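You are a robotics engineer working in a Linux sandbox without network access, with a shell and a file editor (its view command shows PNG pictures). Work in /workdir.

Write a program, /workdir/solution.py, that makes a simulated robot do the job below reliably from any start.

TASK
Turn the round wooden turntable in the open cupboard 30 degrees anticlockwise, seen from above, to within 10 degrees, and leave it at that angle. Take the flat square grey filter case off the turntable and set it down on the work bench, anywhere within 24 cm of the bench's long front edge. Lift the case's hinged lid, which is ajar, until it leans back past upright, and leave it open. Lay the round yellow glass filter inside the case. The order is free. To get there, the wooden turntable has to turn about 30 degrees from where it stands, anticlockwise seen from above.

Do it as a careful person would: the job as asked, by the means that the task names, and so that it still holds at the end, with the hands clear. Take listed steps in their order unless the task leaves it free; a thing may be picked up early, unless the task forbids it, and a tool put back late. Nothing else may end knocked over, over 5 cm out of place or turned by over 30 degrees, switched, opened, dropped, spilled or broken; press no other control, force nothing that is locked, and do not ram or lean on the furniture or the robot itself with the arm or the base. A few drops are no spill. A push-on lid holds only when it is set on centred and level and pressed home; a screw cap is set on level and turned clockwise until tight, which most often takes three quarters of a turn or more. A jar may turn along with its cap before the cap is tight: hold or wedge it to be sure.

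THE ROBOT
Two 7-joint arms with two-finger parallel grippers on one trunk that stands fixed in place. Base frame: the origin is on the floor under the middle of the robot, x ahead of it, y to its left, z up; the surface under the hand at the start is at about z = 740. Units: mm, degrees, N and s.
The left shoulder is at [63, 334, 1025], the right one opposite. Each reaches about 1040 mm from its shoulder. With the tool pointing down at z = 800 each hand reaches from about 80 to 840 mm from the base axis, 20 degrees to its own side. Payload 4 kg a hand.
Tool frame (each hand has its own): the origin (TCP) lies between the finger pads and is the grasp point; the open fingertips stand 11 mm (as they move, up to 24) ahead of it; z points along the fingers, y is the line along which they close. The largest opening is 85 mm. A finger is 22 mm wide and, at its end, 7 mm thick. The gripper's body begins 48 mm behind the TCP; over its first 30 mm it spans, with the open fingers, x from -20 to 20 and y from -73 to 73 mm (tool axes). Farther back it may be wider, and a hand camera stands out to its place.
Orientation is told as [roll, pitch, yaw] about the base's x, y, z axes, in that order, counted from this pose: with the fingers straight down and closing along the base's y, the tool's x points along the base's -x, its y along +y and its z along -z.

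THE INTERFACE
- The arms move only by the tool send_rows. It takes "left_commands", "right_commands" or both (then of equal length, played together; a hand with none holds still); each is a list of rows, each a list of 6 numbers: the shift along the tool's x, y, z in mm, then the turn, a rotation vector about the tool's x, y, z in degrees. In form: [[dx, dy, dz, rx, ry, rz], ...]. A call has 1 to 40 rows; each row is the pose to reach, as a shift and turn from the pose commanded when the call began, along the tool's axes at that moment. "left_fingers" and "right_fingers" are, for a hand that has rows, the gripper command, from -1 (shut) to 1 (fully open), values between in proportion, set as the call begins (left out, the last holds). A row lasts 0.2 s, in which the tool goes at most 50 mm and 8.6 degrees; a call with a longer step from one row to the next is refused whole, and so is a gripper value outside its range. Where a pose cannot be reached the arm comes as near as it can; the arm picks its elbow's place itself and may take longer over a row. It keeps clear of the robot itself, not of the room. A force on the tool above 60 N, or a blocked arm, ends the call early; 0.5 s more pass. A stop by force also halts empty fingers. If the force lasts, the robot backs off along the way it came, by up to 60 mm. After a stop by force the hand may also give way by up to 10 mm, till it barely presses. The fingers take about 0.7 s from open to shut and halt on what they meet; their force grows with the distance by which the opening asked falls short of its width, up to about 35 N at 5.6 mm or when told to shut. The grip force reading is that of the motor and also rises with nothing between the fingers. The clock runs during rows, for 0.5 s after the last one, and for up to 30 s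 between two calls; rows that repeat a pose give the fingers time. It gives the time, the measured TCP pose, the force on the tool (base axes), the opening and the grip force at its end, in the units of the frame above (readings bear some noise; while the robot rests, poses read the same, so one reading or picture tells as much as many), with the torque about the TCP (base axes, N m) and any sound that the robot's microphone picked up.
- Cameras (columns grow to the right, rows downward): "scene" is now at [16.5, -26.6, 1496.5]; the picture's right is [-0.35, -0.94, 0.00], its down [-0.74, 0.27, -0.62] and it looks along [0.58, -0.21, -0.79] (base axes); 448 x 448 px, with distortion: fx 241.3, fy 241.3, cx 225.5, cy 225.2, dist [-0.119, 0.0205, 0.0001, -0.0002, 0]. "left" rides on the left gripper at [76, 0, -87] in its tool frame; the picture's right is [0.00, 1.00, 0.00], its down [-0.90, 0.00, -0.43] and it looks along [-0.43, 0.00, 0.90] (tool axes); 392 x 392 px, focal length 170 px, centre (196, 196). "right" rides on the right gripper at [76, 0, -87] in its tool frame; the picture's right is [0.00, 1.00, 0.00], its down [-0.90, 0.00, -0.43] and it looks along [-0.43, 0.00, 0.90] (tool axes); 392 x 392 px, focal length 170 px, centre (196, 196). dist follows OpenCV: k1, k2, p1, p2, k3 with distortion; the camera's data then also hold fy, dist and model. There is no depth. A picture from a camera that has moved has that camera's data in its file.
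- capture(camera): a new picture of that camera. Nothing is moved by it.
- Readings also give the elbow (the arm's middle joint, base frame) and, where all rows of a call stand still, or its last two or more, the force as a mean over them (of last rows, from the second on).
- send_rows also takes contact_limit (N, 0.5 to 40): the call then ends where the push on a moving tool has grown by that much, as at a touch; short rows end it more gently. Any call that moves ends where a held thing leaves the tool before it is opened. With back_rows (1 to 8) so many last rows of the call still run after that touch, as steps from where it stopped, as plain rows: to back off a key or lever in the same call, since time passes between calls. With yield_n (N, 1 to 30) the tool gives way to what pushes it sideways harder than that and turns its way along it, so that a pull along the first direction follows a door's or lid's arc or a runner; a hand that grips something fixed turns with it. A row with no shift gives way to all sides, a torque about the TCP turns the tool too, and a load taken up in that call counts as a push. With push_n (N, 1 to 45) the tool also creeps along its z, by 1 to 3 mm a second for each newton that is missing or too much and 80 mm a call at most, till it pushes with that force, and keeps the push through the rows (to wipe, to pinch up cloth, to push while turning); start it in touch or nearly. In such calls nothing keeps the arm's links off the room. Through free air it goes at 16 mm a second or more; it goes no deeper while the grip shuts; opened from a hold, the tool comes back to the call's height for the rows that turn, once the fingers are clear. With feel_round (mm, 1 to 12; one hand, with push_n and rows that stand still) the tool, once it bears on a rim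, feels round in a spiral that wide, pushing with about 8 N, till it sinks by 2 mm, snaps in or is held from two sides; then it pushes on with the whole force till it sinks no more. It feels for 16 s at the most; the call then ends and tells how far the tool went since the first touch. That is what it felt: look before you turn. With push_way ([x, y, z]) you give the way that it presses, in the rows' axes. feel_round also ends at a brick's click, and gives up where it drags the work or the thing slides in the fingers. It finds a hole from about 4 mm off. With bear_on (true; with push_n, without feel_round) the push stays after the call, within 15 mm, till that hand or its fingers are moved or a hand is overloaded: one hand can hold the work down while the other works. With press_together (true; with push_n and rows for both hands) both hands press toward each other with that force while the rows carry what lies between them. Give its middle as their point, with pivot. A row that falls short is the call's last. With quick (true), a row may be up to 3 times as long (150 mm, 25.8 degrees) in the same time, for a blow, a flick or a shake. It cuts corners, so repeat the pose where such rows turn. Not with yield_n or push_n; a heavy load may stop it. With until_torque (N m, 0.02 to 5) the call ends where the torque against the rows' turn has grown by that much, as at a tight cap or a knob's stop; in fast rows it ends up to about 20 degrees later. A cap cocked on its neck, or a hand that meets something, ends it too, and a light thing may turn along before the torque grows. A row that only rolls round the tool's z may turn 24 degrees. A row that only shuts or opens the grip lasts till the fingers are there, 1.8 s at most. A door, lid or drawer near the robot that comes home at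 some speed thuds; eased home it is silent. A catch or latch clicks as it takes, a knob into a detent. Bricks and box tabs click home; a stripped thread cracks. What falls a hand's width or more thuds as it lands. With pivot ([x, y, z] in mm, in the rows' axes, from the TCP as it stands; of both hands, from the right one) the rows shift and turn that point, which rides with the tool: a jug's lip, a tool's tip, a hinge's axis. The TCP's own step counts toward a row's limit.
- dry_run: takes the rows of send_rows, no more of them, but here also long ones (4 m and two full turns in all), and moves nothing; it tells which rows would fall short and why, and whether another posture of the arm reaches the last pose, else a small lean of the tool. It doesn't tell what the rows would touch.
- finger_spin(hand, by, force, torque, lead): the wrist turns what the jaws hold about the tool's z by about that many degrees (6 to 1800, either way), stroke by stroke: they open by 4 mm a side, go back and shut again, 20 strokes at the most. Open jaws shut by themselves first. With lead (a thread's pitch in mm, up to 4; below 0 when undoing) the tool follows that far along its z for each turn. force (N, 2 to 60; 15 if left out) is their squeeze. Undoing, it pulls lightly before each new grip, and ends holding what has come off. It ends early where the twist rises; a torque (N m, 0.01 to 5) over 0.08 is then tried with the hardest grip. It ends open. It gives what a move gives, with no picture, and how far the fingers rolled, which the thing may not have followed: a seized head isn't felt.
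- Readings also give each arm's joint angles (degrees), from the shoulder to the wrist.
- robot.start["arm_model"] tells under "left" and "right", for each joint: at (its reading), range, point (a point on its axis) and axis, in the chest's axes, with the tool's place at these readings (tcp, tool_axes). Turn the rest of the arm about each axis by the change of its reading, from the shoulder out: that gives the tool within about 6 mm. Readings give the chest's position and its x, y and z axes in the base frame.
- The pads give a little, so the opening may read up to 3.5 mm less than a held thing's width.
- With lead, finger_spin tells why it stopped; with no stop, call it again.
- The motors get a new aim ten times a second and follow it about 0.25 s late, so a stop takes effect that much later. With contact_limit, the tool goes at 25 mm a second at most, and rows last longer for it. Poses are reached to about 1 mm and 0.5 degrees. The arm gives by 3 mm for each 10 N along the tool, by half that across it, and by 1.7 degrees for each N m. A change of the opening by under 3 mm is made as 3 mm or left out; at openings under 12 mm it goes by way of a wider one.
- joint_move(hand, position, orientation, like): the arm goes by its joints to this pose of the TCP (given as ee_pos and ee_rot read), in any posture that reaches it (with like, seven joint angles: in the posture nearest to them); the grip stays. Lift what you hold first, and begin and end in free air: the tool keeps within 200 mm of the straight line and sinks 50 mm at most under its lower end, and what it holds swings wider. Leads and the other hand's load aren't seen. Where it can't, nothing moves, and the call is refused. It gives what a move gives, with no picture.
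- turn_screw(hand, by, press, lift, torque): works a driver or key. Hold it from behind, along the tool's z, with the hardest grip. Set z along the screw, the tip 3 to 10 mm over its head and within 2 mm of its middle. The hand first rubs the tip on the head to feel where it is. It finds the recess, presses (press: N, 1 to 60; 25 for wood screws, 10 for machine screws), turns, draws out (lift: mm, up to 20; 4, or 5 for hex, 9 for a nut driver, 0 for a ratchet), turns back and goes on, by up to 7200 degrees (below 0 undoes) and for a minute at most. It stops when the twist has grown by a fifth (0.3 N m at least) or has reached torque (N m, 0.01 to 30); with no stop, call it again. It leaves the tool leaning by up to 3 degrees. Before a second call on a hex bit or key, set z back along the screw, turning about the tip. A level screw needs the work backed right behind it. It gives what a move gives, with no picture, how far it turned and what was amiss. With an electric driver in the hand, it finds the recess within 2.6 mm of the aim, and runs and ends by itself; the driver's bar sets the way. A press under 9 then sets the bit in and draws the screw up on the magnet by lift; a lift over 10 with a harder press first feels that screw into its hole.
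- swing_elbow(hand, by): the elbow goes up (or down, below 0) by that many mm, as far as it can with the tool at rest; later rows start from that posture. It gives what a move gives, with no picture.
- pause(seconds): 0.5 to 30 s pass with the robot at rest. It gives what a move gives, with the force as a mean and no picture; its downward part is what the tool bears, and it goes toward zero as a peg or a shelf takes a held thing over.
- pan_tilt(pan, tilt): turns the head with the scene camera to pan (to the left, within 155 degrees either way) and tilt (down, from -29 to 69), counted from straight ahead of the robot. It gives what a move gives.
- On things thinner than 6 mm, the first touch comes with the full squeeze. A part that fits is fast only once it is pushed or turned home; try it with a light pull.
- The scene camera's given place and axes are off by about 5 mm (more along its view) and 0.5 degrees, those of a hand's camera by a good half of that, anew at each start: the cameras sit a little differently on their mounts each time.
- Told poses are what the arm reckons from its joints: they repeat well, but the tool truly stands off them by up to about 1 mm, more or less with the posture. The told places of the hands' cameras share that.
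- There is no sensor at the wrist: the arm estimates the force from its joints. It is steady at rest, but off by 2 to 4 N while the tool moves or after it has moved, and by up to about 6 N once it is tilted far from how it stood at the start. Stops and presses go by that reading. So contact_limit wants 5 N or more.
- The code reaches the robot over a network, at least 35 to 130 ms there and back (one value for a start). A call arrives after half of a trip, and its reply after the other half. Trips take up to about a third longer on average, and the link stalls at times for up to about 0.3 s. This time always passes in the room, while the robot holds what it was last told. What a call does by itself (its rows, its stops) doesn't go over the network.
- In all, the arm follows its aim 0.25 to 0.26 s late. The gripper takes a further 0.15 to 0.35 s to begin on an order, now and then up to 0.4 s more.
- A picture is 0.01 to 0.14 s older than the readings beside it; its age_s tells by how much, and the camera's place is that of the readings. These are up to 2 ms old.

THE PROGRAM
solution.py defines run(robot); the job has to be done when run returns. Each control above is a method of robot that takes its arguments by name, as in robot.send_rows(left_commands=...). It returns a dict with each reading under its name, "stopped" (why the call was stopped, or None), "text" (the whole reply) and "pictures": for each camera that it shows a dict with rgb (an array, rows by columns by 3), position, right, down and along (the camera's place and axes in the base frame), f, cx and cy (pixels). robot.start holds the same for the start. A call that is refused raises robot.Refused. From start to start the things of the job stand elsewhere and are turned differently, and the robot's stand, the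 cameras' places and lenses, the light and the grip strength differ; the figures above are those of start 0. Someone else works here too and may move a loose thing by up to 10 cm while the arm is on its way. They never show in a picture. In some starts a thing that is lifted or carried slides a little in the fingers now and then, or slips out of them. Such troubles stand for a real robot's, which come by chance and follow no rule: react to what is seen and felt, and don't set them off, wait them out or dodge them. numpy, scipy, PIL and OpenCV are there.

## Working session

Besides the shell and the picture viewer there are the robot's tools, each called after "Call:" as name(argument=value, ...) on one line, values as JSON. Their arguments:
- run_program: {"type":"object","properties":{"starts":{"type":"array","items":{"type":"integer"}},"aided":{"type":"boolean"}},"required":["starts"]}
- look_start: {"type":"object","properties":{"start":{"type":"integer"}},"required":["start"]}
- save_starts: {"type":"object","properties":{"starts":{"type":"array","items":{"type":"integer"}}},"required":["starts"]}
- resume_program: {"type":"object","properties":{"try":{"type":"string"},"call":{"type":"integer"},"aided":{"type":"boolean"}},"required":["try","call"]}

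Start 0 reads:
clock: 0.0
left_ee_pos: [355.8, 122.5, 1208.9]
left_ee_rot: [0.0, 0.0, 0.0]
left_wrist_force: [0.0, 0.0, 0.0]
left_torque: [0.0, 0.0, 0.0]
left_finger_gap: 85.0
left_grasp_force: 0.0
left_joint angles: [34.1, 7.7, -0.9, 68.1, 0.1, 104.1, 145.0]
left_elbow: [110.1, 303.0, 1442.1]
right_ee_pos: [340.8, -159.5, 1208.9]
right_ee_rot: [0.0, 0.0, 0.0]
right_wrist_force: [0.0, 0.0, 0.0]
right_torque: [0.0, 0.0, 0.0]
right_finger_gap: 85.0
right_grasp_force: 0.1
right_joint angles: [29.4, 3.2, -1.8, 73.3, 0.1, 103.5, 148.8]
right_elbow: [83.1, -323.0, 1445.0]
chest position: [0.1, -0.1, 1024.7]
chest axes: [[1.0, -0.0002, 0.0], [0.0002, 1.0, 0.0], [0.0, 0.0, 1.0]]
head pan, tilt: [-20.2, 52.0]
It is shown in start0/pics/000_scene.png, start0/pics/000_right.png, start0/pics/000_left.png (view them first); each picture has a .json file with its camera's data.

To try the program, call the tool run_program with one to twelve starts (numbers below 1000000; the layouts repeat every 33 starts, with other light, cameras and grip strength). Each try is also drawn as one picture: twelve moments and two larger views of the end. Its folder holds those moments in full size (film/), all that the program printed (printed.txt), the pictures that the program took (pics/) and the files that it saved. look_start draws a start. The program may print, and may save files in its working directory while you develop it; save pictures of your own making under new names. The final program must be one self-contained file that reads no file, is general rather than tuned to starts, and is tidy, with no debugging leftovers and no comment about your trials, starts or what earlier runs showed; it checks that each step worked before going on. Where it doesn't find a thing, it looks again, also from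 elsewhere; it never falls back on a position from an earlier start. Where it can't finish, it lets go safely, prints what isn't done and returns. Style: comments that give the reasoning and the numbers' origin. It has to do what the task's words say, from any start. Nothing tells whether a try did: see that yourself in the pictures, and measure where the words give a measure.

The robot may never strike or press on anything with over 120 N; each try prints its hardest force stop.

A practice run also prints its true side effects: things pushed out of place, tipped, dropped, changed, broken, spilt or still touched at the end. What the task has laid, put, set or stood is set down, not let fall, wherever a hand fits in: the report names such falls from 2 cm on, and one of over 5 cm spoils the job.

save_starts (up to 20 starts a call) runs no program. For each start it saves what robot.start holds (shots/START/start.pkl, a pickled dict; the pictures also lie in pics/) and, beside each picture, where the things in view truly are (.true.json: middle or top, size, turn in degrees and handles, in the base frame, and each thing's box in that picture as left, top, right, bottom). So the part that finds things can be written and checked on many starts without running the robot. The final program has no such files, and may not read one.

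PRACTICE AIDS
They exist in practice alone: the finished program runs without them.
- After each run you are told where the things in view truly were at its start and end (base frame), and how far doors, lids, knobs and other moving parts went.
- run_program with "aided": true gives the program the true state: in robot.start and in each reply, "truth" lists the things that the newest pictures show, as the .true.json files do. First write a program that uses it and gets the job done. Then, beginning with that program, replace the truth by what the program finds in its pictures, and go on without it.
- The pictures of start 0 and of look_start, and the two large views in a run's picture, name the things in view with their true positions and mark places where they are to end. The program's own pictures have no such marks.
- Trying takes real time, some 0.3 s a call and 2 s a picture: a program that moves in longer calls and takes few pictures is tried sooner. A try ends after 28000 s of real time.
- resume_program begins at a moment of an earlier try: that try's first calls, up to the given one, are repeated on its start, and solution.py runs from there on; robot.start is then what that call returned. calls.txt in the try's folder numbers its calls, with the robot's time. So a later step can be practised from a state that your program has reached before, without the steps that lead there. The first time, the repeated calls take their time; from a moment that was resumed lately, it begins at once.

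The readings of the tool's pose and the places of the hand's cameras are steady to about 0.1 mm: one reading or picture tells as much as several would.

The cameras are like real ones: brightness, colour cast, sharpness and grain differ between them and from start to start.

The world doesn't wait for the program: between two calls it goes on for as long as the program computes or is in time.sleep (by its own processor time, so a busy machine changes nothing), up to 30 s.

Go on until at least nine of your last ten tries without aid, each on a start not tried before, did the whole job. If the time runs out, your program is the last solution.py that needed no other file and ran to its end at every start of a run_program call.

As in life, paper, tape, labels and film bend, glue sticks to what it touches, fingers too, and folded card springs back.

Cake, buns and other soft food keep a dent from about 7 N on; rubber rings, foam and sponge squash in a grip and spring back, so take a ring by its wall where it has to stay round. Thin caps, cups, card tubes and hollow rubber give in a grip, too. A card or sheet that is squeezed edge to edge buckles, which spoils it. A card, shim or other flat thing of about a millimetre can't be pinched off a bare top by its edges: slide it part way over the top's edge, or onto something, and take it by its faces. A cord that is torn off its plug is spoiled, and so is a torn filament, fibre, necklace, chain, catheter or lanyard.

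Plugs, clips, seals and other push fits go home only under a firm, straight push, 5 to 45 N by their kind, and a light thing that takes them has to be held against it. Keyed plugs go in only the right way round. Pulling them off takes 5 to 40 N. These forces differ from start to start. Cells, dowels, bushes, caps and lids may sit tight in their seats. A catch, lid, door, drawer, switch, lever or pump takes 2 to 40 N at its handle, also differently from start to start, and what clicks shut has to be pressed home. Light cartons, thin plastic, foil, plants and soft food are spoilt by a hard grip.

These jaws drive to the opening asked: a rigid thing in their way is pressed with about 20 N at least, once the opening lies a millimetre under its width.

```bash
cd /workdir; ls -laR . | head -50; cat start0/pics/*.json; python3 -c "import sys,cv2,scipy,numpy;print(sys.version,cv2.__version__,scipy.__version__,numpy.__version__)"; nproc
```

```text
.:
total 16
drwxr-xr-x  4 agent agent 4096 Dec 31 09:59 .
drwxr-xr-x 22 root  root  4096 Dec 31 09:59 ..
drwxr-xr-x  2 agent agent 4096 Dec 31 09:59 pics
drwxr-xr-x  3 agent agent 4096 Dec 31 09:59 start0

./pics:
total 8
drwxr-xr-x 2 agent agent 4096 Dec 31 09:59 .
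drwxr-xr-x 4 agent agent 4096 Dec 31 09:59 ..

./start0:
total 12
drwxr-xr-x 3 agent agent 4096 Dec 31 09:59 .
drwxr-xr-x 4 agent agent 4096 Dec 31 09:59 ..
drwxr-xr-x 2 agent agent 4096 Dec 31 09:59 pics

./start0/pics:
total 716
drwxr-xr-x 2 agent agent   4096 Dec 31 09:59 .
drwxr-xr-x 3 agent agent   4096 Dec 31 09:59 ..
-rw-r--r-- 1 agent agent    194 Jan  1  1970 000_left.json
-rw-r--r-- 1 agent agent 208442 Jan  1  1970 000_left.png
-rw-r--r-- 1 agent agent    194 Jan  1  1970 000_right.json
-rw-r--r-- 1 agent agent 193090 Jan  1  1970 000_right.png
-rw-r--r-- 1 agent agent    273 Jan  1  1970 000_scene.json
-rw-r--r-- 1 agent agent 306736 Jan  1  1970 000_scene.png
{"position": [279.9, 121.3, 1295.3], "right": [-0.0018, 1.0, -0.0002], "down": [0.9027, 0.0017, 0.4303], "along": [0.4303, 0.0007, -0.9027], "f": 170.5, "cx": 196.0, "cy": 196.0, "age_s": 0.031}{"position": [265.1, -158.6, 1295.1], "right": [-0.0008, 1.0, -0.0006], "down": [0.903, 0.0009, 0.4295], "along": [0.4295, -0.0002, -0.903], "f": 170.5, "cx": 196.0, "cy": 196.0, "age_s": 0.025}{"position": [16.5, -26.6, 1496.5], "right": [-0.3453, -0.9385, 0.0], "down": [-0.7395, 0.2721, -0.6157], "along": [0.5778, -0.2126, -0.788], "f": 241.3, "cx": 225.5, "cy": 225.2, "fy": 241.3, "dist": [-0.119, 0.0205, 0.0001, -0.0002, 0], "model": "radial", "age_s": 0.037}3.13.15 (main, Aug  5 2026, 12:25:43) [GCC 15.3.0] 4.12.0 1.16.1 2.3.5
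2
```

View /workdir/start0/pics/000_scene.png

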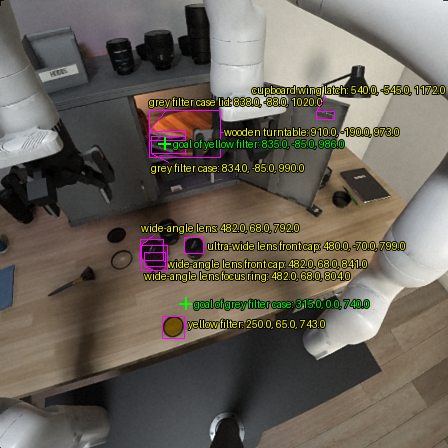

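View /workdir/start0/pics/000_right.png

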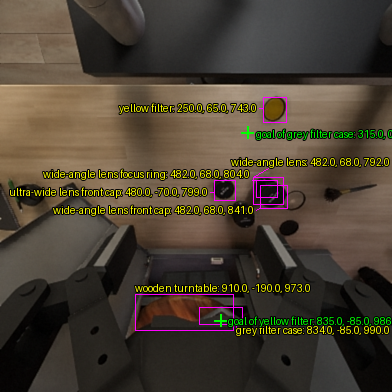

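View /workdir/start0/pics/000_left.png

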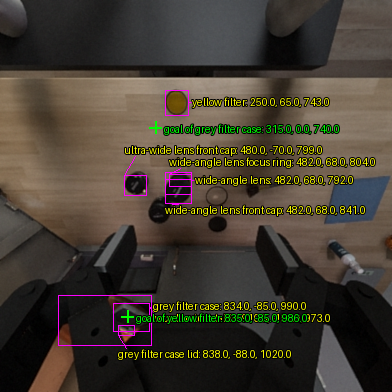

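Call:
save_starts(starts=[0,1,2,3,4,5,6,7,8,9,10,11,12,13,14,15,16,17,18,19])

```text
shots/0: start.pkl, pics/000_scene.true.json, pics/000_right.true.json, pics/000_left.true.json
shots/1: start.pkl, pics/000_scene.true.json, pics/000_right.true.json, pics/000_left.true.json
shots/2: start.pkl, pics/000_scene.true.json, pics/000_right.true.json, pics/000_left.true.json
shots/3: start.pkl, pics/000_scene.true.json, pics/000_right.true.json, pics/000_left.true.json
shots/4: start.pkl, pics/000_scene.true.json, pics/000_right.true.json, pics/000_left.true.json
shots/5: start.pkl, pics/000_scene.true.json, pics/000_right.true.json, pics/000_left.true.json
shots/6: start.pkl, pics/000_scene.true.json, pics/000_right.true.json, pics/000_left.true.json
shots/7: start.pkl, pics/000_scene.true.json, pics/000_right.true.json, pics/000_left.true.json
shots/8: start.pkl, pics/000_scene.true.json, pics/000_right.true.json, pics/000_left.true.json
shots/9: start.pkl, pics/000_scene.true.json, pics/000_right.true.json, pics/000_left.true.json
shots/10: start.pkl, pics/000_scene.true.json, pics/000_right.true.json, pics/000_left.true.json
shots/11: start.pkl, pics/000_scene.true.json, pics/000_right.true.json, pics/000_left.true.json
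shots/12: start.pkl, pics/000_scene.true.json, pics/000_right.true.json, pics/000_left.true.json
shots/13: start.pkl, pics/000_scene.true.json, pics/000_right.true.json, pics/000_left.true.json
shots/14: start.pkl, pics/000_scene.true.json, pics/000_right.true.json, pics/000_left.true.json
shots/15: start.pkl, pics/000_scene.true.json, pics/000_right.true.json, pics/000_left.true.json
shots/16: start.pkl, pics/000_scene.true.json, pics/000_right.true.json, pics/000_left.true.json
shots/17: start.pkl, pics/000_scene.true.json, pics/000_right.true.json, pics/000_left.true.json
shots/18: start.pkl, pics/000_scene.true.json, pics/000_right.true.json, pics/000_left.true.json
shots/19: start.pkl, pics/000_scene.true.json, pics/000_right.true.json, pics/000_left.true.json
```

Call:
save_starts(starts=[20,21,22,23,24,25,26,27,28,29,30,31,32])

```text
shots/20: start.pkl, pics/000_scene.true.json, pics/000_right.true.json, pics/000_left.true.json
shots/21: start.pkl, pics/000_scene.true.json, pics/000_right.true.json, pics/000_left.true.json
shots/22: start.pkl, pics/000_scene.true.json, pics/000_right.true.json, pics/000_left.true.json
shots/23: start.pkl, pics/000_scene.true.json, pics/000_right.true.json, pics/000_left.true.json
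shots/24: start.pkl, pics/000_scene.true.json, pics/000_right.true.json, pics/000_left.true.json
shots/25: start.pkl, pics/000_scene.true.json, pics/000_right.true.json, pics/000_left.true.json
shots/26: start.pkl, pics/000_scene.true.json, pics/000_right.true.json, pics/000_left.true.json
shots/27: start.pkl, pics/000_scene.true.json, pics/000_right.true.json, pics/000_left.true.json
shots/28: start.pkl, pics/000_scene.true.json, pics/000_right.true.json, pics/000_left.true.json
shots/29: start.pkl, pics/000_scene.true.json, pics/000_right.true.json, pics/000_left.true.json
shots/30: start.pkl, pics/000_scene.true.json, pics/000_right.true.json, pics/000_left.true.json
shots/31: start.pkl, pics/000_scene.true.json, pics/000_right.true.json, pics/000_left.true.json
shots/32: start.pkl, pics/000_scene.true.json, pics/000_right.true.json, pics/000_left.true.json
```

```bash
cd /workdir; ls shots/0 shots/0/pics; cat shots/0/pics/000_scene.true.json; python3 -c "
import pickle
d=pickle.load(open('shots/0/start.pkl','rb'))
for k,v in d.items():
    if k=='pictures':
        for c,p in v.items(): print(c,{a:(b.shape if a=='rgb' else b) for a,b in p.items()})
    else: print(k,':',v)
"
```

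```text
shots/0:
pics
start.pkl

shots/0/pics:
000_left.json
000_left.png
000_left.true.json
000_right.json
000_right.png
000_right.true.json
000_scene.json
000_scene.png
000_scene.true.json
{"time_s": 0.0, "things": [{"name": "wooden turntable", "centre": [910.0, -190.0, 973.0], "handles": [[757.0, -128.0, 973.0]], "moves": "turns", "axis": [0.0, 0.0, 1.0], "pivot": [910.0, -190.0, 961.0], "now": -0.0, "shut_open": [0.0, 360.0], "box": [149, 110, 220, 157]}, {"name": "grey filter case", "centre": [834.0, -85.0, 990.0], "size": [94.0, 96.0, 14.0], "yaw": -135.0, "tilt": 0, "foot_top_z": [983.0, 997.0], "box": [151, 136, 185, 153]}, {"name": "bench front strip", "top": [315.0, 0.0, 740.0], "size": [1960.0, 230.0], "yaw": -90.0}, {"name": "grey filter case lid", "centre": [838.0, -88.0, 1020.0], "handles": [[806.0, -56.0, 1041.0]], "moves": "turns", "axis": [0.71, 0.71, 0.0], "pivot": [869.0, -119.0, 998.0], "now": 24.6, "shut_open": [0.0, 125.0], "box": [149, 131, 185, 140]}, {"name": "yellow filter", "centre": [250.0, 65.0, 743.0], "size": [64.0, 62.0, 7.0], "yaw": 54.0, "tilt": 0, "foot_top_z": [740.0, 747.0], "box": [162, 316, 184, 338]}, {"name": "grey filter case", "top": [835.0, -85.0, 986.0], "size": [88.0, 88.0], "yaw": -135.0}, {"name": "wide-angle lens front cap", "centre": [482.0, 68.0, 841.0], "size": [74.0, 74.0, 8.0], "yaw": -70.0, "tilt": 0, "foot_top_z": [836.0, 845.0], "box": [140, 239, 163, 260]}, {"name": "wide-angle lens focus ring", "centre": [482.0, 68.0, 804.0], "handles": [[482.0, 68.0, 804.0]], "moves": "turns", "axis": [0.0, 0.0, -1.0], "pivot": [482.0, 68.0, 804.0], "now": 0.0, "shut_open": [0.0, 120.0], "box": [144, 252, 165, 266]}, {"name": "cupboard wing latch", "centre": [540.0, -545.0, 1172.0], "handles": [[547.0, -558.0, 1172.0]], "moves":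 "turns", "axis": [-0.62, 0.79, 0.0], "pivot": [536.0, -544.0, 1172.0], "now": 90.0, "shut_open": [0.0, 90.0], "box": [316, 111, 334, 119]}, {"name": "wide-angle lens", "centre": [482.0, 68.0, 792.0], "size": [78.0, 78.0, 94.0], "yaw": -70.0, "tilt": 0, "foot_top_z": [744.0, 839.0], "box": [141, 245, 167, 270]}, {"name": "ultra-wide lens front cap", "centre": [480.0, -70.0, 799.0], "size": [64.0, 64.0, 8.0], "yaw": -115.0, "tilt": 0, "foot_top_z": [795.0, 803.0], "box": [184, 237, 203, 253]}]}stopped : None
text : clock: 0.0
left_ee_pos: [355.8, 122.5, 1208.9]
left_ee_rot: [0.0, 0.0, 0.0]
left_wrist_force: [0.0, 0.0, 0.0]
left_torque: [0.0, 0.0, 0.0]
left_finger_gap: 85.0
left_grasp_force: 0.0
left_joint angles: [34.1, 7.7, -0.9, 68.1, 0.1, 104.1, 145.0]
left_elbow: [110.1, 303.0, 1442.1]
right_ee_pos: [340.8, -159.5, 1208.9]
right_ee_rot: [0.0, 0.0, 0.0]
right_wrist_force: [0.0, 0.0, 0.0]
right_torque: [0.0, 0.0, 0.0]
right_finger_gap: 85.0
right_grasp_force: 0.1
right_joint angles: [29.4, 3.2, -1.8, 73.3, 0.1, 103.5, 148.8]
right_elbow: [83.1, -323.0, 1445.0]
chest position: [0.1, -0.1, 1024.7]
chest axes: [[1.0, -0.0002, 0.0], [0.0002, 1.0, 0.0], [0.0, 0.0, 1.0]]
head pan, tilt: [-20.2, 52.0]
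clock : 0.0
left_ee_pos : [355.8, 122.5, 1208.9]
left_ee_rot : [0.0, 0.0, 0.0]
left_wrist_force : [0.0, 0.0, 0.0]
left_torque : [0.0, 0.0, 0.0]
left_finger_gap : 85.0
left_grasp_force : 0.0
left_joint angles : [34.1, 7.7, -0.9, 68.1, 0.1, 104.1, 145.0]
left_elbow : [110.1, 303.0, 1442.1]
right_ee_pos : [340.8, -159.5, 1208.9]
right_ee_rot : [0.0, 0.0, 0.0]
right_wrist_force : [0.0, 0.0, 0.0]
right_torque : [0.0, 0.0, 0.0]
right_finger_gap : 85.0
right_grasp_force : 0.1
right_joint angles : [29.4, 3.2, -1.8, 73.3, 0.1, 103.5, 148.8]
right_elbow : [83.1, -323.0, 1445.0]
chest position : [0.1, -0.1, 1024.7]
chest axes : [[1.0, -0.0002, 0.0], [0.0002, 1.0, 0.0], [0.0, 0.0, 1.0]]
head pan, tilt : [-20.2, 52.0]
scene {'position': array([  16.5,  -26.6, 1496.5]), 'right': array([-0.3453, -0.9385,  0.    ]), 'down': array([-0.7395,  0.2721, -0.6157]), 'along': array([ 0.5778, -0.2126, -0.788 ]), 'f': 241.3, 'cx': 225.5, 'cy': 225.2, 'fy': 241.3, 'dist': array([-1.19e-01,  2.05e-02,  1.00e-04, -2.00e-04,  0.00e+00]), 'model': 'radial', 'age_s': 0.037, 'rgb': (448, 448, 3)}
right {'position': array([ 265.1, -158.6, 1295.1]), 'right': array([-8.e-04,  1.e+00, -6.e-04]), 'down': array([9.030e-01, 9.000e-04, 4.295e-01]), 'along': array([ 4.295e-01, -2.000e-04, -9.030e-01]), 'f': 170.5, 'cx': 196.0, 'cy': 196.0, 'age_s': 0.025, 'rgb': (392, 392, 3)}
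left {'position': array([ 279.9,  121.3, 1295.3]), 'right': array([-1.8e-03,  1.0e+00, -2.0e-04]), 'down': array([0.9027, 0.0017, 0.4303]), 'along': array([ 4.303e-01,  7.000e-04, -9.027e-01]), 'f': 170.5, 'cx': 196.0, 'cy': 196.0, 'age_s': 0.031, 'rgb': (392, 392, 3)}
arm_model : {'left': {'at': [34.12, 7.74, -0.9, 68.11, 0.14, 104.12, 144.98], 'range': [[-175.0, 175.0], [-126.0, 126.0], [-175.0, 175.0], [2.0, 145.0], [-175.0, 175.0], [-117.0, 117.0], [-175.0, 175.0]], 'point': [[60.0, 330.0, -128.4], [63.0, 334.4, 0.0], [90.0, 323.8, 208.5], [109.8, 302.7, 416.9], [271.8, 181.6, 467.9], [355.8, 122.6, 493.8], [355.8, 122.5, 326.4]], 'axis': [[0.0, 0.0, -1.0], [0.5609, 0.8279, 0.0], [0.1115, -0.0755, 0.9909], [0.5737, 0.8191, -0.0021], [0.7945, -0.5558, 0.2445], [0.5732, 0.8194, 0.0002], [0.0005, -0.0001, -1.0]], 'slides': [False, False, False, False, False, False, False], 'tcp': [355.9, 122.4, 184.3], 'tool_axes': [[-1.0, -0.0008, -0.0005], [-0.0008, 1.0, -0.0001], [0.0005, -0.0001, -1.0]]}, 'right': {'at': [29.38, 3.22, -1.85, 73.27, 0.13, 103.54, 148.79], 'range': [[-175.0, 175.0], [-126.0, 126.0], [-175.0, 175.0], [2.0, 145.0], [-175.0, 175.0], [-117.0, 117.0], [-175.0, 175.0]], 'point': [[60.0, -330.0, -128.4], [62.6, -334.7, 0.0], [76.1, -334.4, 210.0], [83.1, -323.2, 420.1], [253.1, -212.7, 468.8], [341.1, -159.2, 493.5], [341.0, -159.2, 326.1]], 'axis': [[0.0, 0.0, 1.0], [-0.4906, 0.8714, 0.0], [-0.049, -0.0276, -0.9984], [-0.5184, 0.8551, 0.0018], [-0.8317, -0.5037, -0.2335], [-0.518, 0.8554, -0.0003], [0.0003, 0.0006, 1.0]], 'slides': [False, False, False, False, False, False, False], 'tcp': [340.9, -159.3, 184.0], 'tool_axes': [[-1.0, 0.0002, 0.0003], [0.0002, 1.0, -0.0006], [-0.0003, -0.0006, -1.0]]}}
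```

```bash
cd /workdir; cat > tab.py <<'E'
import json,pickle,glob
for s in range(33):
    d=pickle.load(open(f'shots/{s}/start.pkl','rb'))
    T={}
    for c in ['scene','left','right']:
        for t in json.load(open(f'shots/{s}/pics/000_{c}.true.json'))['things']:
            T[t['name']+('_top' if 'top' in t else '')]=t
    def g(n,*k): return [T[n].get(a) for a in k] if n in T else None
    print(s,'TT',g('wooden turntable','centre','handles','now'),'case',g('grey filter case','centre','yaw','size'),'lid',g('grey filter case lid','handles','pivot','now'))
    print('    F',g('yellow filter','centre','size'),'strip',g('bench front strip_top','top','size','yaw'),'L',d['left_ee_pos'],'R',d['right_ee_pos'],d['head pan, tilt'])
    print('    ',[(n,t.get('centre')) for n,t in T.items() if not any(k in n for k in ['turntable','case','yellow','strip'])])
E
python3 tab.py
```

```text
0 TT [[910.0, -190.0, 973.0], [[757.0, -128.0, 973.0]], -0.0] case [[834.0, -85.0, 990.0], -135.0, [94.0, 96.0, 14.0]] lid [[[806.0, -56.0, 1041.0]], [869.0, -119.0, 998.0], 24.6]
    F [[250.0, 65.0, 743.0], [64.0, 62.0, 7.0]] strip [[315.0, 0.0, 740.0], [1960.0, 230.0], -90.0] L [355.8, 122.5, 1208.9] R [340.8, -159.5, 1208.9] [-20.2, 52.0]
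     [('wide-angle lens front cap', [482.0, 68.0, 841.0]), ('wide-angle lens focus ring', [482.0, 68.0, 804.0]), ('cupboard wing latch', [540.0, -545.0, 1172.0]), ('wide-angle lens', [482.0, 68.0, 792.0]), ('ultra-wide lens front cap', [480.0, -70.0, 799.0])]
1 TT [[960.0, -240.0, 973.0], [[807.0, -178.0, 973.0]], -0.0] case [[884.0, -134.0, 990.0], -135.0, [94.0, 96.0, 14.0]] lid [[[856.0, -106.0, 1041.0]], [919.0, -169.0, 998.0], 24.6]
    F [[300.0, 59.0, 743.0], [64.0, 62.0, 7.0]] strip [[365.0, -50.0, 740.0], [1960.0, 230.0], -90.0] L [372.4, 55.6, 1239.1] R [294.4, -233.9, 1240.5] [-17.8, 48.9]
     [('wide-angle lens front cap', [532.0, 18.0, 841.0])]
2 TT [[910.0, -140.0, 973.0], [[757.0, -78.0, 973.0]], -0.0] case [[834.0, -35.0, 990.0], -135.0, [94.0, 96.0, 14.0]] lid [[[806.0, -6.0, 1041.0]], [869.0, -69.0, 998.0], 24.6]
    F [[234.0, 153.0, 743.0], [64.0, 62.0, 7.0]] strip [[315.0, 50.0, 740.0], [1960.0, 230.0], -90.0] L [341.5, 158.8, 1209.0] R [351.9, -132.8, 1209.0] [-3.8, 52.7]
     [('wide-angle lens front cap', [482.0, 118.0, 841.0]), ('cupboard wing latch', [540.0, -495.0, 1172.0]), ('wide-angle lens focus ring', [482.0, 118.0, 804.0]), ('wide-angle lens', [482.0, 118.0, 792.0]), ('ultra-wide lens front cap', [480.0, -20.0, 799.0])]
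3 TT [[960.0, -190.0, 973.0], [[807.0, -128.0, 973.0]], -0.0] case [[884.0, -85.0, 990.0], -135.0, [94.0, 96.0, 14.0]] lid [[[856.0, -56.0, 1041.0]], [919.0, -119.0, 998.0], 24.6]
    F [[336.0, 115.0, 743.0], [64.0, 62.0, 7.0]] strip [[365.0, 0.0, 740.0], [1960.0, 230.0], -90.0] L [364.1, 95.6, 1209.2] R [336.4, -168.9, 1208.5] [-9.1, 49.8]
     [('wide-angle lens front cap', [532.0, 68.0, 841.0]), ('wide-angle lens focus ring', [532.0, 68.0, 804.0]), ('wide-angle lens', [532.0, 68.0, 792.0])]
4 TT [[960.0, -240.0, 973.0], [[807.0, -178.0, 973.0]], -0.0] case [[884.0, -135.0, 990.0], -135.0, [94.0, 96.0, 14.0]] lid [[[856.0, -106.0, 1041.0]], [919.0, -169.0, 998.0], 24.6]
    F [[414.0, 63.0, 743.0], [64.0, 62.0, 7.0]] strip [[365.0, -50.0, 740.0], [1960.0, 230.0], -90.0] L [369.7, 67.5, 1209.7] R [316.3, -203.8, 1209.0] [-13.0, 46.5]
     [('wide-angle lens front cap', [532.0, 18.0, 841.0]), ('wide-angle lens focus ring', [532.0, 18.0, 804.0]), ('wide-angle lens', [532.0, 18.0, 792.0])]
5 TT [[910.0, -190.0, 973.0], [[757.0, -128.0, 973.0]], -0.0] case [[834.0, -85.0, 990.0], -135.0, [94.0, 96.0, 14.0]] lid [[[806.0, -56.0, 1041.0]], [869.0, -119.0, 998.0], 24.6]
    F [[313.0, 110.0, 743.0], [64.0, 62.0, 7.0]] strip [[315.0, 0.0, 740.0], [1960.0, 230.0], -90.0] L [356.0, 121.2, 1209.0] R [341.5, -158.9, 1209.0] [-17.1, 50.0]
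     [('wide-angle lens front cap', [482.0, 68.0, 841.0]), ('wide-angle lens focus ring', [482.0, 68.0, 804.0]), ('cupboard wing latch', [540.0, -545.0, 1172.0]), ('wide-angle lens', [482.0, 68.0, 792.0]), ('ultra-wide lens front cap', [480.0, -70.0, 799.0])]
6 TT [[910.0, -190.0, 973.0], [[757.0, -128.0, 973.0]], -0.0] case [[834.0, -85.0, 990.0], -135.0, [94.0, 96.0, 14.0]] lid [[[806.0, -56.0, 1041.0]], [869.0, -119.0, 998.0], 24.6]
    F [[286.0, 96.0, 743.0], [64.0, 62.0, 7.0]] strip [[315.0, 0.0, 740.0], [1960.0, 230.0], -90.0] L [357.1, 117.6, 1209.2] R [314.9, -204.8, 1209.0] [-17.0, 52.7]
     [('wide-angle lens front cap', [482.0, 68.0, 841.0]), ('wide-angle lens focus ring', [482.0, 68.0, 804.0]), ('wide-angle lens', [482.0, 68.0, 792.0])]
7 TT [[910.0, -240.0, 973.0], [[757.0, -178.0, 973.0]], -0.0] case [[834.0, -135.0, 990.0], -135.0, [94.0, 96.0, 14.0]] lid [[[806.0, -106.0, 1041.0]], [869.0, -169.0, 998.0], 24.6]
    F [[346.0, 39.0, 743.0], [64.0, 62.0, 7.0]] strip [[315.0, -50.0, 740.0], [1960.0, 230.0], -90.0] L [371.3, 62.7, 1209.3] R [316.1, -204.2, 1208.9] [-21.8, 49.3]
     [('wide-angle lens front cap', [482.0, 18.0, 841.0]), ('wide-angle lens focus ring', [482.0, 18.0, 804.0]), ('wide-angle lens', [482.0, 18.0, 792.0]), ('reportage lens front cap', [572.0, -50.0, 829.0]), ('ultra-wide lens front cap', [480.0, -120.0, 799.0])]
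8 TT [[910.0, -190.0, 973.0], [[757.0, -128.0, 973.0]], -0.0] case [[834.0, -85.0, 990.0], -135.0, [94.0, 96.0, 14.0]] lid [[[806.0, -56.0, 1041.0]], [869.0, -119.0, 998.0], 24.6]
    F [[260.0, 101.0, 743.0], [64.0, 62.0, 7.0]] strip [[315.0, 0.0, 740.0], [1960.0, 230.0], -90.0] L [360.6, 107.6, 1209.4] R [341.7, -155.6, 1209.4] [-9.5, 51.3]
     [('wide-angle lens front cap', [482.0, 68.0, 841.0]), ('wide-angle lens focus ring', [482.0, 68.0, 804.0]), ('wide-angle lens', [482.0, 68.0, 792.0]), ('cupboard wing latch', [540.0, -545.0, 1172.0]), ('ultra-wide lens front cap', [480.0, -70.0, 799.0]), ('reportage lens front cap', [572.0, 0.0, 829.0])]
9 TT [[910.0, -140.0, 973.0], [[757.0, -78.0, 973.0]], -0.0] case [[834.0, -35.0, 990.0], -135.0, [94.0, 96.0, 14.0]] lid [[[806.0, -6.0, 1041.0]], [869.0, -69.0, 998.0], 24.6]
    F [[285.0, 156.0, 743.0], [64.0, 62.0, 7.0]] strip [[315.0, 50.0, 740.0], [1960.0, 230.0], -90.0] L [363.1, 97.6, 1209.2] R [345.6, -148.9, 1209.2] [-6.1, 49.6]
     [('wide-angle lens front cap', [482.0, 118.0, 841.0]), ('cupboard wing latch', [540.0, -495.0, 1172.0]), ('wide-angle lens focus ring', [482.0, 118.0, 804.0]), ('wide-angle lens', [482.0, 118.0, 792.0]), ('reportage lens front cap', [572.0, 50.0, 829.0]), ('ultra-wide lens front cap', [480.0, -20.0, 799.0])]
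10 TT [[910.0, -140.0, 973.0], [[757.0, -78.0, 973.0]], -0.0] case [[834.0, -35.0, 990.0], -135.0, [94.0, 96.0, 14.0]] lid [[[806.0, -6.0, 1041.0]], [869.0, -69.0, 998.0], 24.6]
    F [[252.0, 169.0, 743.0], [64.0, 62.0, 7.0]] strip [[315.0, 50.0, 740.0], [1960.0, 230.0], -90.0] L [362.3, 100.8, 1208.6] R [333.7, -173.5, 1208.9] [-4.5, 50.6]
     [('cupboard wing latch', [540.0, -495.0, 1172.0]), ('wide-angle lens front cap', [482.0, 118.0, 841.0]), ('wide-angle lens focus ring', [482.0, 118.0, 804.0]), ('wide-angle lens', [482.0, 118.0, 792.0]), ('reportage lens front cap', [572.0, 50.0, 829.0]), ('ultra-wide lens front cap', [480.0, -20.0, 799.0]), ('right cupboard door', [646.0, -405.0, 990.0])]
11 TT [[910.0, -240.0, 973.0], [[757.0, -178.0, 973.0]], -0.0] case [[834.0, -135.0, 990.0], -135.0, [94.0, 96.0, 14.0]] lid [[[806.0, -106.0, 1041.0]], [869.0, -169.0, 998.0], 24.6]
    F [[282.0, 70.0, 743.0], [64.0, 62.0, 7.0]] strip [[315.0, -50.0, 740.0], [1960.0, 230.0], -90.0] L [368.4, 76.1, 1208.9] R [307.6, -216.8, 1209.4] [-13.7, 48.7]
     [('wide-angle lens front cap', [482.0, 18.0, 841.0]), ('wide-angle lens focus ring', [482.0, 18.0, 804.0]), ('wide-angle lens', [482.0, 18.0, 792.0]), ('cupboard wing latch', [540.0, -595.0, 1172.0]), ('reportage lens front cap', [572.0, -50.0, 829.0])]
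12 TT [[960.0, -240.0, 973.0], [[807.0, -178.0, 973.0]], -0.0] case [[884.0, -134.0, 990.0], -135.0, [94.0, 96.0, 14.0]] lid [[[856.0, -106.0, 1041.0]], [919.0, -169.0, 998.0], 24.6]
    F [[374.0, 47.0, 743.0], [64.0, 62.0, 7.0]] strip [[365.0, -50.0, 740.0], [1960.0, 230.0], -90.0] L [372.4, 55.4, 1209.1] R [318.5, -200.1, 1209.1] [-15.5, 49.2]
     [('wide-angle lens front cap', [532.0, 18.0, 841.0]), ('wide-angle lens focus ring', [532.0, 18.0, 804.0]), ('wide-angle lens', [532.0, 18.0, 792.0])]
13 TT [[910.0, -190.0, 973.0], [[757.0, -128.0, 973.0]], -0.0] case [[834.0, -85.0, 990.0], -135.0, [94.0, 96.0, 14.0]] lid [[[806.0, -56.0, 1041.0]], [869.0, -119.0, 998.0], 24.6]
    F [[249.0, 101.0, 743.0], [64.0, 62.0, 7.0]] strip [[315.0, 0.0, 740.0], [1960.0, 230.0], -90.0] L [365.0, 91.6, 1209.0] R [320.6, -197.6, 1209.0] [-13.2, 51.2]
     [('wide-angle lens front cap', [482.0, 68.0, 841.0]), ('cupboard wing latch', [540.0, -545.0, 1172.0]), ('wide-angle lens focus ring', [482.0, 68.0, 804.0]), ('wide-angle lens', [482.0, 68.0, 792.0]), ('reportage lens front cap', [572.0, 0.0, 829.0])]
14 TT [[910.0, -190.0, 973.0], [[757.0, -128.0, 973.0]], -0.0] case [[822.0, -103.0, 990.0], -81.0, [94.0, 96.0, 14.0]] lid [[[782.0, -109.0, 1041.0]], [870.0, -96.0, 998.0], 24.6]
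    F [[327.0, 82.0, 743.0], [64.0, 62.0, 7.0]] strip [[315.0, 0.0, 740.0], [1960.0, 230.0], -90.0] L [369.1, 71.8, 1209.3] R [341.0, -159.2, 1209.0] [-21.1, 52.1]
     [('wide-angle lens front cap', [482.0, 68.0, 841.0]), ('wide-angle lens focus ring', [482.0, 68.0, 804.0]), ('wide-angle lens', [482.0, 68.0, 792.0]), ('cupboard wing latch', [540.0, -545.0, 1172.0]), ('reportage lens front cap', [572.0, 0.0, 829.0]), ('ultra-wide lens front cap', [480.0, -70.0, 799.0])]
15 TT [[910.0, -190.0, 973.0], [[757.0, -128.0, 973.0]], -0.0] case [[854.0, -118.0, 990.0], -72.0, [94.0, 96.0, 14.0]] lid [[[816.0, -131.0, 1041.0]], [901.0, -103.0, 998.0], 24.6]
    F [[321.0, 82.0, 743.0], [64.0, 62.0, 7.0]] strip [[315.0, 0.0, 740.0], [1960.0, 230.0], -90.0] L [357.7, 115.1, 1209.3] R [322.6, -193.9, 1247.0] [-15.1, 47.2]
     [('wide-angle lens front cap', [482.0, 68.0, 841.0]), ('cupboard wing latch', [540.0, -545.0, 1172.0]), ('wide-angle lens focus ring', [482.0, 68.0, 804.0]), ('wide-angle lens', [482.0, 68.0, 792.0])]
16 TT [[910.0, -190.0, 973.0], [[757.0, -128.0, 973.0]], -0.0] case [[832.0, -114.0, 990.0], 45.0, [94.0, 96.0, 14.0]] lid [[[860.0, -142.0, 1041.0]], [797.0, -79.0, 998.0], 24.6]
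    F [[360.0, 55.0, 743.0], [64.0, 62.0, 7.0]] strip [[315.0, 0.0, 740.0], [1960.0, 230.0], -90.0] L [357.0, 118.2, 1209.0] R [309.2, -214.8, 1209.2] [-13.7, 49.3]
     [('wide-angle lens front cap', [482.0, 68.0, 841.0]), ('wide-angle lens focus ring', [482.0, 68.0, 804.0]), ('wide-angle lens', [482.0, 68.0, 792.0])]
17 TT [[910.0, -240.0, 973.0], [[757.0, -178.0, 973.0]], -0.0] case [[834.0, -135.0, 990.0], -135.0, [94.0, 96.0, 14.0]] lid [[[806.0, -106.0, 1041.0]], [869.0, -169.0, 998.0], 24.6]
    F [[226.0, 29.0, 743.0], [64.0, 62.0, 7.0]] strip [[315.0, -50.0, 740.0], [1960.0, 230.0], -90.0] L [370.2, 64.5, 1209.1] R [356.3, -290.3, 1209.1] [-20.7, 51.9]
     [('cupboard wing latch', [540.0, -595.0, 1172.0]), ('wide-angle lens front cap', [482.0, 18.0, 841.0]), ('right cupboard door', [646.0, -505.0, 990.0]), ('wide-angle lens focus ring', [482.0, 18.0, 804.0]), ('wide-angle lens', [482.0, 18.0, 792.0]), ('reportage lens front cap', [572.0, -50.0, 829.0])]
18 TT [[910.0, -140.0, 973.0], [[757.0, -78.0, 973.0]], -0.0] case [[834.0, -35.0, 990.0], -135.0, [94.0, 96.0, 14.0]] lid [[[806.0, -6.0, 1041.0]], [869.0, -69.0, 998.0], 24.6]
    F [[259.0, 146.0, 743.0], [64.0, 62.0, 7.0]] strip [[315.0, 50.0, 740.0], [1960.0, 230.0], -90.0] L [351.6, 133.9, 1209.4] R [335.6, -170.6, 1236.5] [3.4, 53.6]
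     [('cupboard wing latch', [540.0, -495.0, 1172.0]), ('wide-angle lens front cap', [482.0, 118.0, 841.0]), ('wide-angle lens focus ring', [482.0, 118.0, 804.0]), ('wide-angle lens', [482.0, 118.0, 792.0]), ('reportage lens front cap', [572.0, 50.0, 829.0])]
19 TT [[910.0, -140.0, 973.0], [[757.0, -78.0, 973.0]], -0.0] case [[834.0, -35.0, 990.0], -135.0, [94.0, 96.0, 14.0]] lid [[[806.0, -6.0, 1041.0]], [869.0, -69.0, 998.0], 24.6]
    F [[271.0, 144.0, 743.0], [64.0, 62.0, 7.0]] strip [[315.0, 50.0, 740.0], [1960.0, 230.0], -90.0] L [340.8, 158.6, 1209.2] R [328.2, -184.5, 1209.5] [-3.0, 51.0]
     [('cupboard wing latch', [540.0, -495.0, 1172.0]), ('wide-angle lens front cap', [482.0, 118.0, 841.0]), ('wide-angle lens focus ring', [482.0, 118.0, 804.0]), ('wide-angle lens', [482.0, 118.0, 792.0]), ('right cupboard door', [646.0, -405.0, 990.0])]
20 TT [[910.0, -190.0, 973.0], [[757.0, -128.0, 973.0]], -0.0] case [[834.0, -85.0, 990.0], -135.0, [94.0, 96.0, 14.0]] lid [[[806.0, -56.0, 1041.0]], [869.0, -119.0, 998.0], 24.6]
    F [[373.0, 120.0, 743.0], [64.0, 62.0, 7.0]] strip [[315.0, 0.0, 740.0], [1960.0, 230.0], -90.0] L [356.8, 119.6, 1209.4] R [338.3, -164.9, 1208.8] [-17.1, 47.4]
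     [('wide-angle lens front cap', [482.0, 68.0, 841.0]), ('wide-angle lens focus ring', [482.0, 68.0, 804.0]), ('cupboard wing latch', [540.0, -545.0, 1172.0]), ('wide-angle lens', [482.0, 68.0, 792.0]), ('ultra-wide lens front cap', [480.0, -70.0, 799.0])]
21 TT [[960.0, -190.0, 973.0], [[807.0, -128.0, 973.0]], -0.0] case [[884.0, -85.0, 990.0], -135.0, [94.0, 96.0, 14.0]] lid [[[856.0, -56.0, 1041.0]], [919.0, -119.0, 998.0], 24.6]
    F [[342.0, 70.0, 743.0], [64.0, 62.0, 7.0]] strip [[365.0, 0.0, 740.0], [1960.0, 230.0], -90.0] L [360.5, 109.5, 1209.1] R [331.0, -179.2, 1209.0] [-4.5, 51.7]
     [('wide-angle lens front cap', [532.0, 68.0, 841.0]), ('wide-angle lens focus ring', [532.0, 68.0, 804.0])]
22 TT [[910.0, -140.0, 973.0], [[757.0, -78.0, 973.0]], -0.0] case [[834.0, -35.0, 990.0], -135.0, [94.0, 96.0, 14.0]] lid [[[806.0, -6.0, 1041.0]], [869.0, -69.0, 998.0], 24.6]
    F [[374.0, 85.0, 743.0], [64.0, 62.0, 7.0]] strip [[315.0, 50.0, 740.0], [1960.0, 230.0], -90.0] L [348.2, 142.8, 1232.5] R [337.9, -165.2, 1209.1] [-18.0, 50.0]
     [('cupboard wing latch', [540.0, -495.0, 1172.0]), ('wide-angle lens front cap', [482.0, 118.0, 841.0]), ('right cupboard door', [646.0, -405.0, 990.0])]
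23 TT [[910.0, -190.0, 973.0], [[757.0, -128.0, 973.0]], -0.0] case [[848.0, -123.0, 990.0], -4.0, [94.0, 96.0, 14.0]] lid [[[845.0, -163.0, 1041.0]], [852.0, -74.0, 998.0], 24.6]
    F [[221.0, 22.0, 743.0], [64.0, 62.0, 7.0]] strip [[315.0, 0.0, 740.0], [1960.0, 230.0], -90.0] L [367.8, 78.1, 1209.0] R [311.8, -211.6, 1209.4] [-20.0, 53.6]
     [('wide-angle lens front cap', [482.0, 68.0, 841.0]), ('wide-angle lens focus ring', [482.0, 68.0, 804.0]), ('wide-angle lens', [482.0, 68.0, 792.0]), ('reportage lens front cap', [572.0, 0.0, 829.0])]
24 TT [[960.0, -190.0, 973.0], [[807.0, -128.0, 973.0]], -0.0] case [[884.0, -85.0, 990.0], -135.0, [94.0, 96.0, 14.0]] lid [[[856.0, -56.0, 1041.0]], [919.0, -119.0, 998.0], 24.6]
    F [[347.0, 80.0, 743.0], [64.0, 62.0, 7.0]] strip [[365.0, 0.0, 740.0], [1960.0, 230.0], -90.0] L [362.8, 98.9, 1208.6] R [337.7, -165.7, 1208.9] [-6.1, 45.5]
     [('wide-angle lens front cap', [532.0, 68.0, 841.0]), ('wide-angle lens focus ring', [532.0, 68.0, 804.0]), ('wide-angle lens', [532.0, 68.0, 792.0])]
25 TT [[910.0, -240.0, 973.0], [[757.0, -178.0, 973.0]], -0.0] case [[834.0, -135.0, 990.0], -135.0, [94.0, 96.0, 14.0]] lid [[[806.0, -106.0, 1041.0]], [869.0, -169.0, 998.0], 24.6]
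    F [[371.0, 10.0, 743.0], [64.0, 62.0, 7.0]] strip [[315.0, -50.0, 740.0], [1960.0, 230.0], -90.0] L [364.5, 93.0, 1209.1] R [297.9, -229.7, 1265.0] [-11.2, 50.0]
     [('wide-angle lens front cap', [482.0, 18.0, 841.0]), ('wide-angle lens focus ring', [482.0, 18.0, 804.0]), ('wide-angle lens', [482.0, 18.0, 792.0]), ('cupboard wing latch', [540.0, -595.0, 1172.0])]
26 TT [[960.0, -190.0, 973.0], [[807.0, -128.0, 973.0]], -0.0] case [[884.0, -84.0, 990.0], -135.0, [94.0, 96.0, 14.0]] lid [[[856.0, -56.0, 1041.0]], [919.0, -119.0, 998.0], 24.6]
    F [[330.0, 106.0, 743.0], [64.0, 62.0, 7.0]] strip [[365.0, 0.0, 740.0], [1960.0, 230.0], -90.0] L [354.4, 126.3, 1209.0] R [329.3, -181.9, 1237.2] [-18.3, 47.7]
     [('wide-angle lens front cap', [532.0, 68.0, 841.0]), ('wide-angle lens focus ring', [532.0, 68.0, 804.0])]
27 TT [[960.0, -140.0, 973.0], [[807.0, -78.0, 973.0]], -0.0] case [[884.0, -35.0, 990.0], -135.0, [94.0, 96.0, 14.0]] lid [[[856.0, -6.0, 1041.0]], [919.0, -69.0, 998.0], 24.6]
    F [[369.0, 167.0, 743.0], [64.0, 62.0, 7.0]] strip [[365.0, 50.0, 740.0], [1960.0, 230.0], -90.0] L [344.0, 152.4, 1209.3] R [347.5, -146.3, 1208.9] [3.0, 51.6]
     [('wide-angle lens front cap', [532.0, 118.0, 841.0]), ('cupboard wing latch', [590.0, -495.0, 1172.0]), ('wide-angle lens focus ring', [532.0, 118.0, 804.0])]
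28 TT [[910.0, -190.0, 973.0], [[757.0, -128.0, 973.0]], -0.0] case [[834.0, -85.0, 990.0], -135.0, [94.0, 96.0, 14.0]] lid [[[806.0, -56.0, 1041.0]], [869.0, -119.0, 998.0], 24.6]
    F [[351.0, 114.0, 743.0], [64.0, 62.0, 7.0]] strip [[315.0, 0.0, 740.0], [1960.0, 230.0], -90.0] L [349.5, 139.7, 1209.3] R [335.0, -170.8, 1209.3] [-3.0, 46.9]
     [('wide-angle lens front cap', [482.0, 68.0, 841.0]), ('cupboard wing latch', [540.0, -545.0, 1172.0]), ('wide-angle lens focus ring', [482.0, 68.0, 804.0]), ('wide-angle lens', [482.0, 68.0, 792.0]), ('ultra-wide lens front cap', [480.0, -70.0, 799.0])]
29 TT [[910.0, -240.0, 973.0], [[757.0, -178.0, 973.0]], -0.0] case [[834.0, -135.0, 990.0], -135.0, [94.0, 96.0, 14.0]] lid [[[806.0, -106.0, 1041.0]], [869.0, -169.0, 998.0], 24.6]
    F [[356.0, 53.0, 743.0], [64.0, 62.0, 7.0]] strip [[315.0, -50.0, 740.0], [1960.0, 230.0], -90.0] L [362.0, 105.0, 1208.5] R [309.0, -214.2, 1209.0] [-11.9, 46.3]
     [('wide-angle lens front cap', [482.0, 18.0, 841.0]), ('wide-angle lens focus ring', [482.0, 18.0, 804.0]), ('wide-angle lens', [482.0, 18.0, 792.0])]
30 TT [[910.0, -190.0, 973.0], [[757.0, -128.0, 973.0]], -0.0] case [[834.0, -85.0, 990.0], -135.0, [94.0, 96.0, 14.0]] lid [[[806.0, -56.0, 1041.0]], [869.0, -119.0, 998.0], 24.6]
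    F [[268.0, 68.0, 743.0], [64.0, 62.0, 7.0]] strip [[315.0, 0.0, 740.0], [1960.0, 230.0], -90.0] L [359.4, 111.7, 1209.1] R [333.3, -174.9, 1209.1] [-5.0, 49.0]
     [('wide-angle lens front cap', [482.0, 68.0, 841.0]), ('wide-angle lens focus ring', [482.0, 68.0, 804.0]), ('cupboard wing latch', [540.0, -545.0, 1172.0]), ('wide-angle lens', [482.0, 68.0, 792.0]), ('ultra-wide lens front cap', [480.0, -70.0, 799.0]), ('reportage lens front cap', [572.0, 0.0, 829.0])]
31 TT [[960.0, -190.0, 973.0], [[807.0, -128.0, 973.0]], -0.0] case [[896.0, -121.0, 990.0], -85.0, [94.0, 96.0, 14.0]] lid [[[856.0, -125.0, 1041.0]], [945.0, -117.0, 998.0], 24.6]
    F [[405.0, 62.0, 743.0], [64.0, 62.0, 7.0]] strip [[365.0, 0.0, 740.0], [1960.0, 230.0], -90.0] L [355.4, 123.7, 1209.5] R [308.0, -214.8, 1209.2] [-8.4, 42.2]
     [('wide-angle lens front cap', [532.0, 68.0, 841.0]), ('wide-angle lens focus ring', [532.0, 68.0, 804.0])]
32 TT [[910.0, -190.0, 973.0], [[757.0, -128.0, 973.0]], -0.0] case [[844.0, -119.0, 990.0], -56.0, [94.0, 96.0, 14.0]] lid [[[811.0, -141.0, 1041.0]], [885.0, -92.0, 998.0], 24.6]
    F [[360.0, 64.0, 743.0], [64.0, 62.0, 7.0]] strip [[315.0, 0.0, 740.0], [1960.0, 230.0], -90.0] L [355.3, 122.6, 1233.6] R [325.9, -188.1, 1209.0] [-7.5, 44.4]
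     [('wide-angle lens front cap', [482.0, 68.0, 841.0]), ('cupboard wing latch', [540.0, -545.0, 1172.0])]
```

```bash
cd /workdir; mkdir -p v; python3 -c "
from PIL import Image
for k in range(3):
    W=Image.new('RGB',(448*4,448*3))
    for i in range(12):
        s=k*12+i
        if s<33: W.paste(Image.open(f'shots/{s}/pics/000_scene.png'),(448*(i%4),448*(i//4)))
    W.save(f'v/m{k}.png')
Image.open('shots/0/pics/000_scene.png').resize((1344,1344),Image.LANCZOS).save('v/a.png')
"
```

```text
(no output)
```

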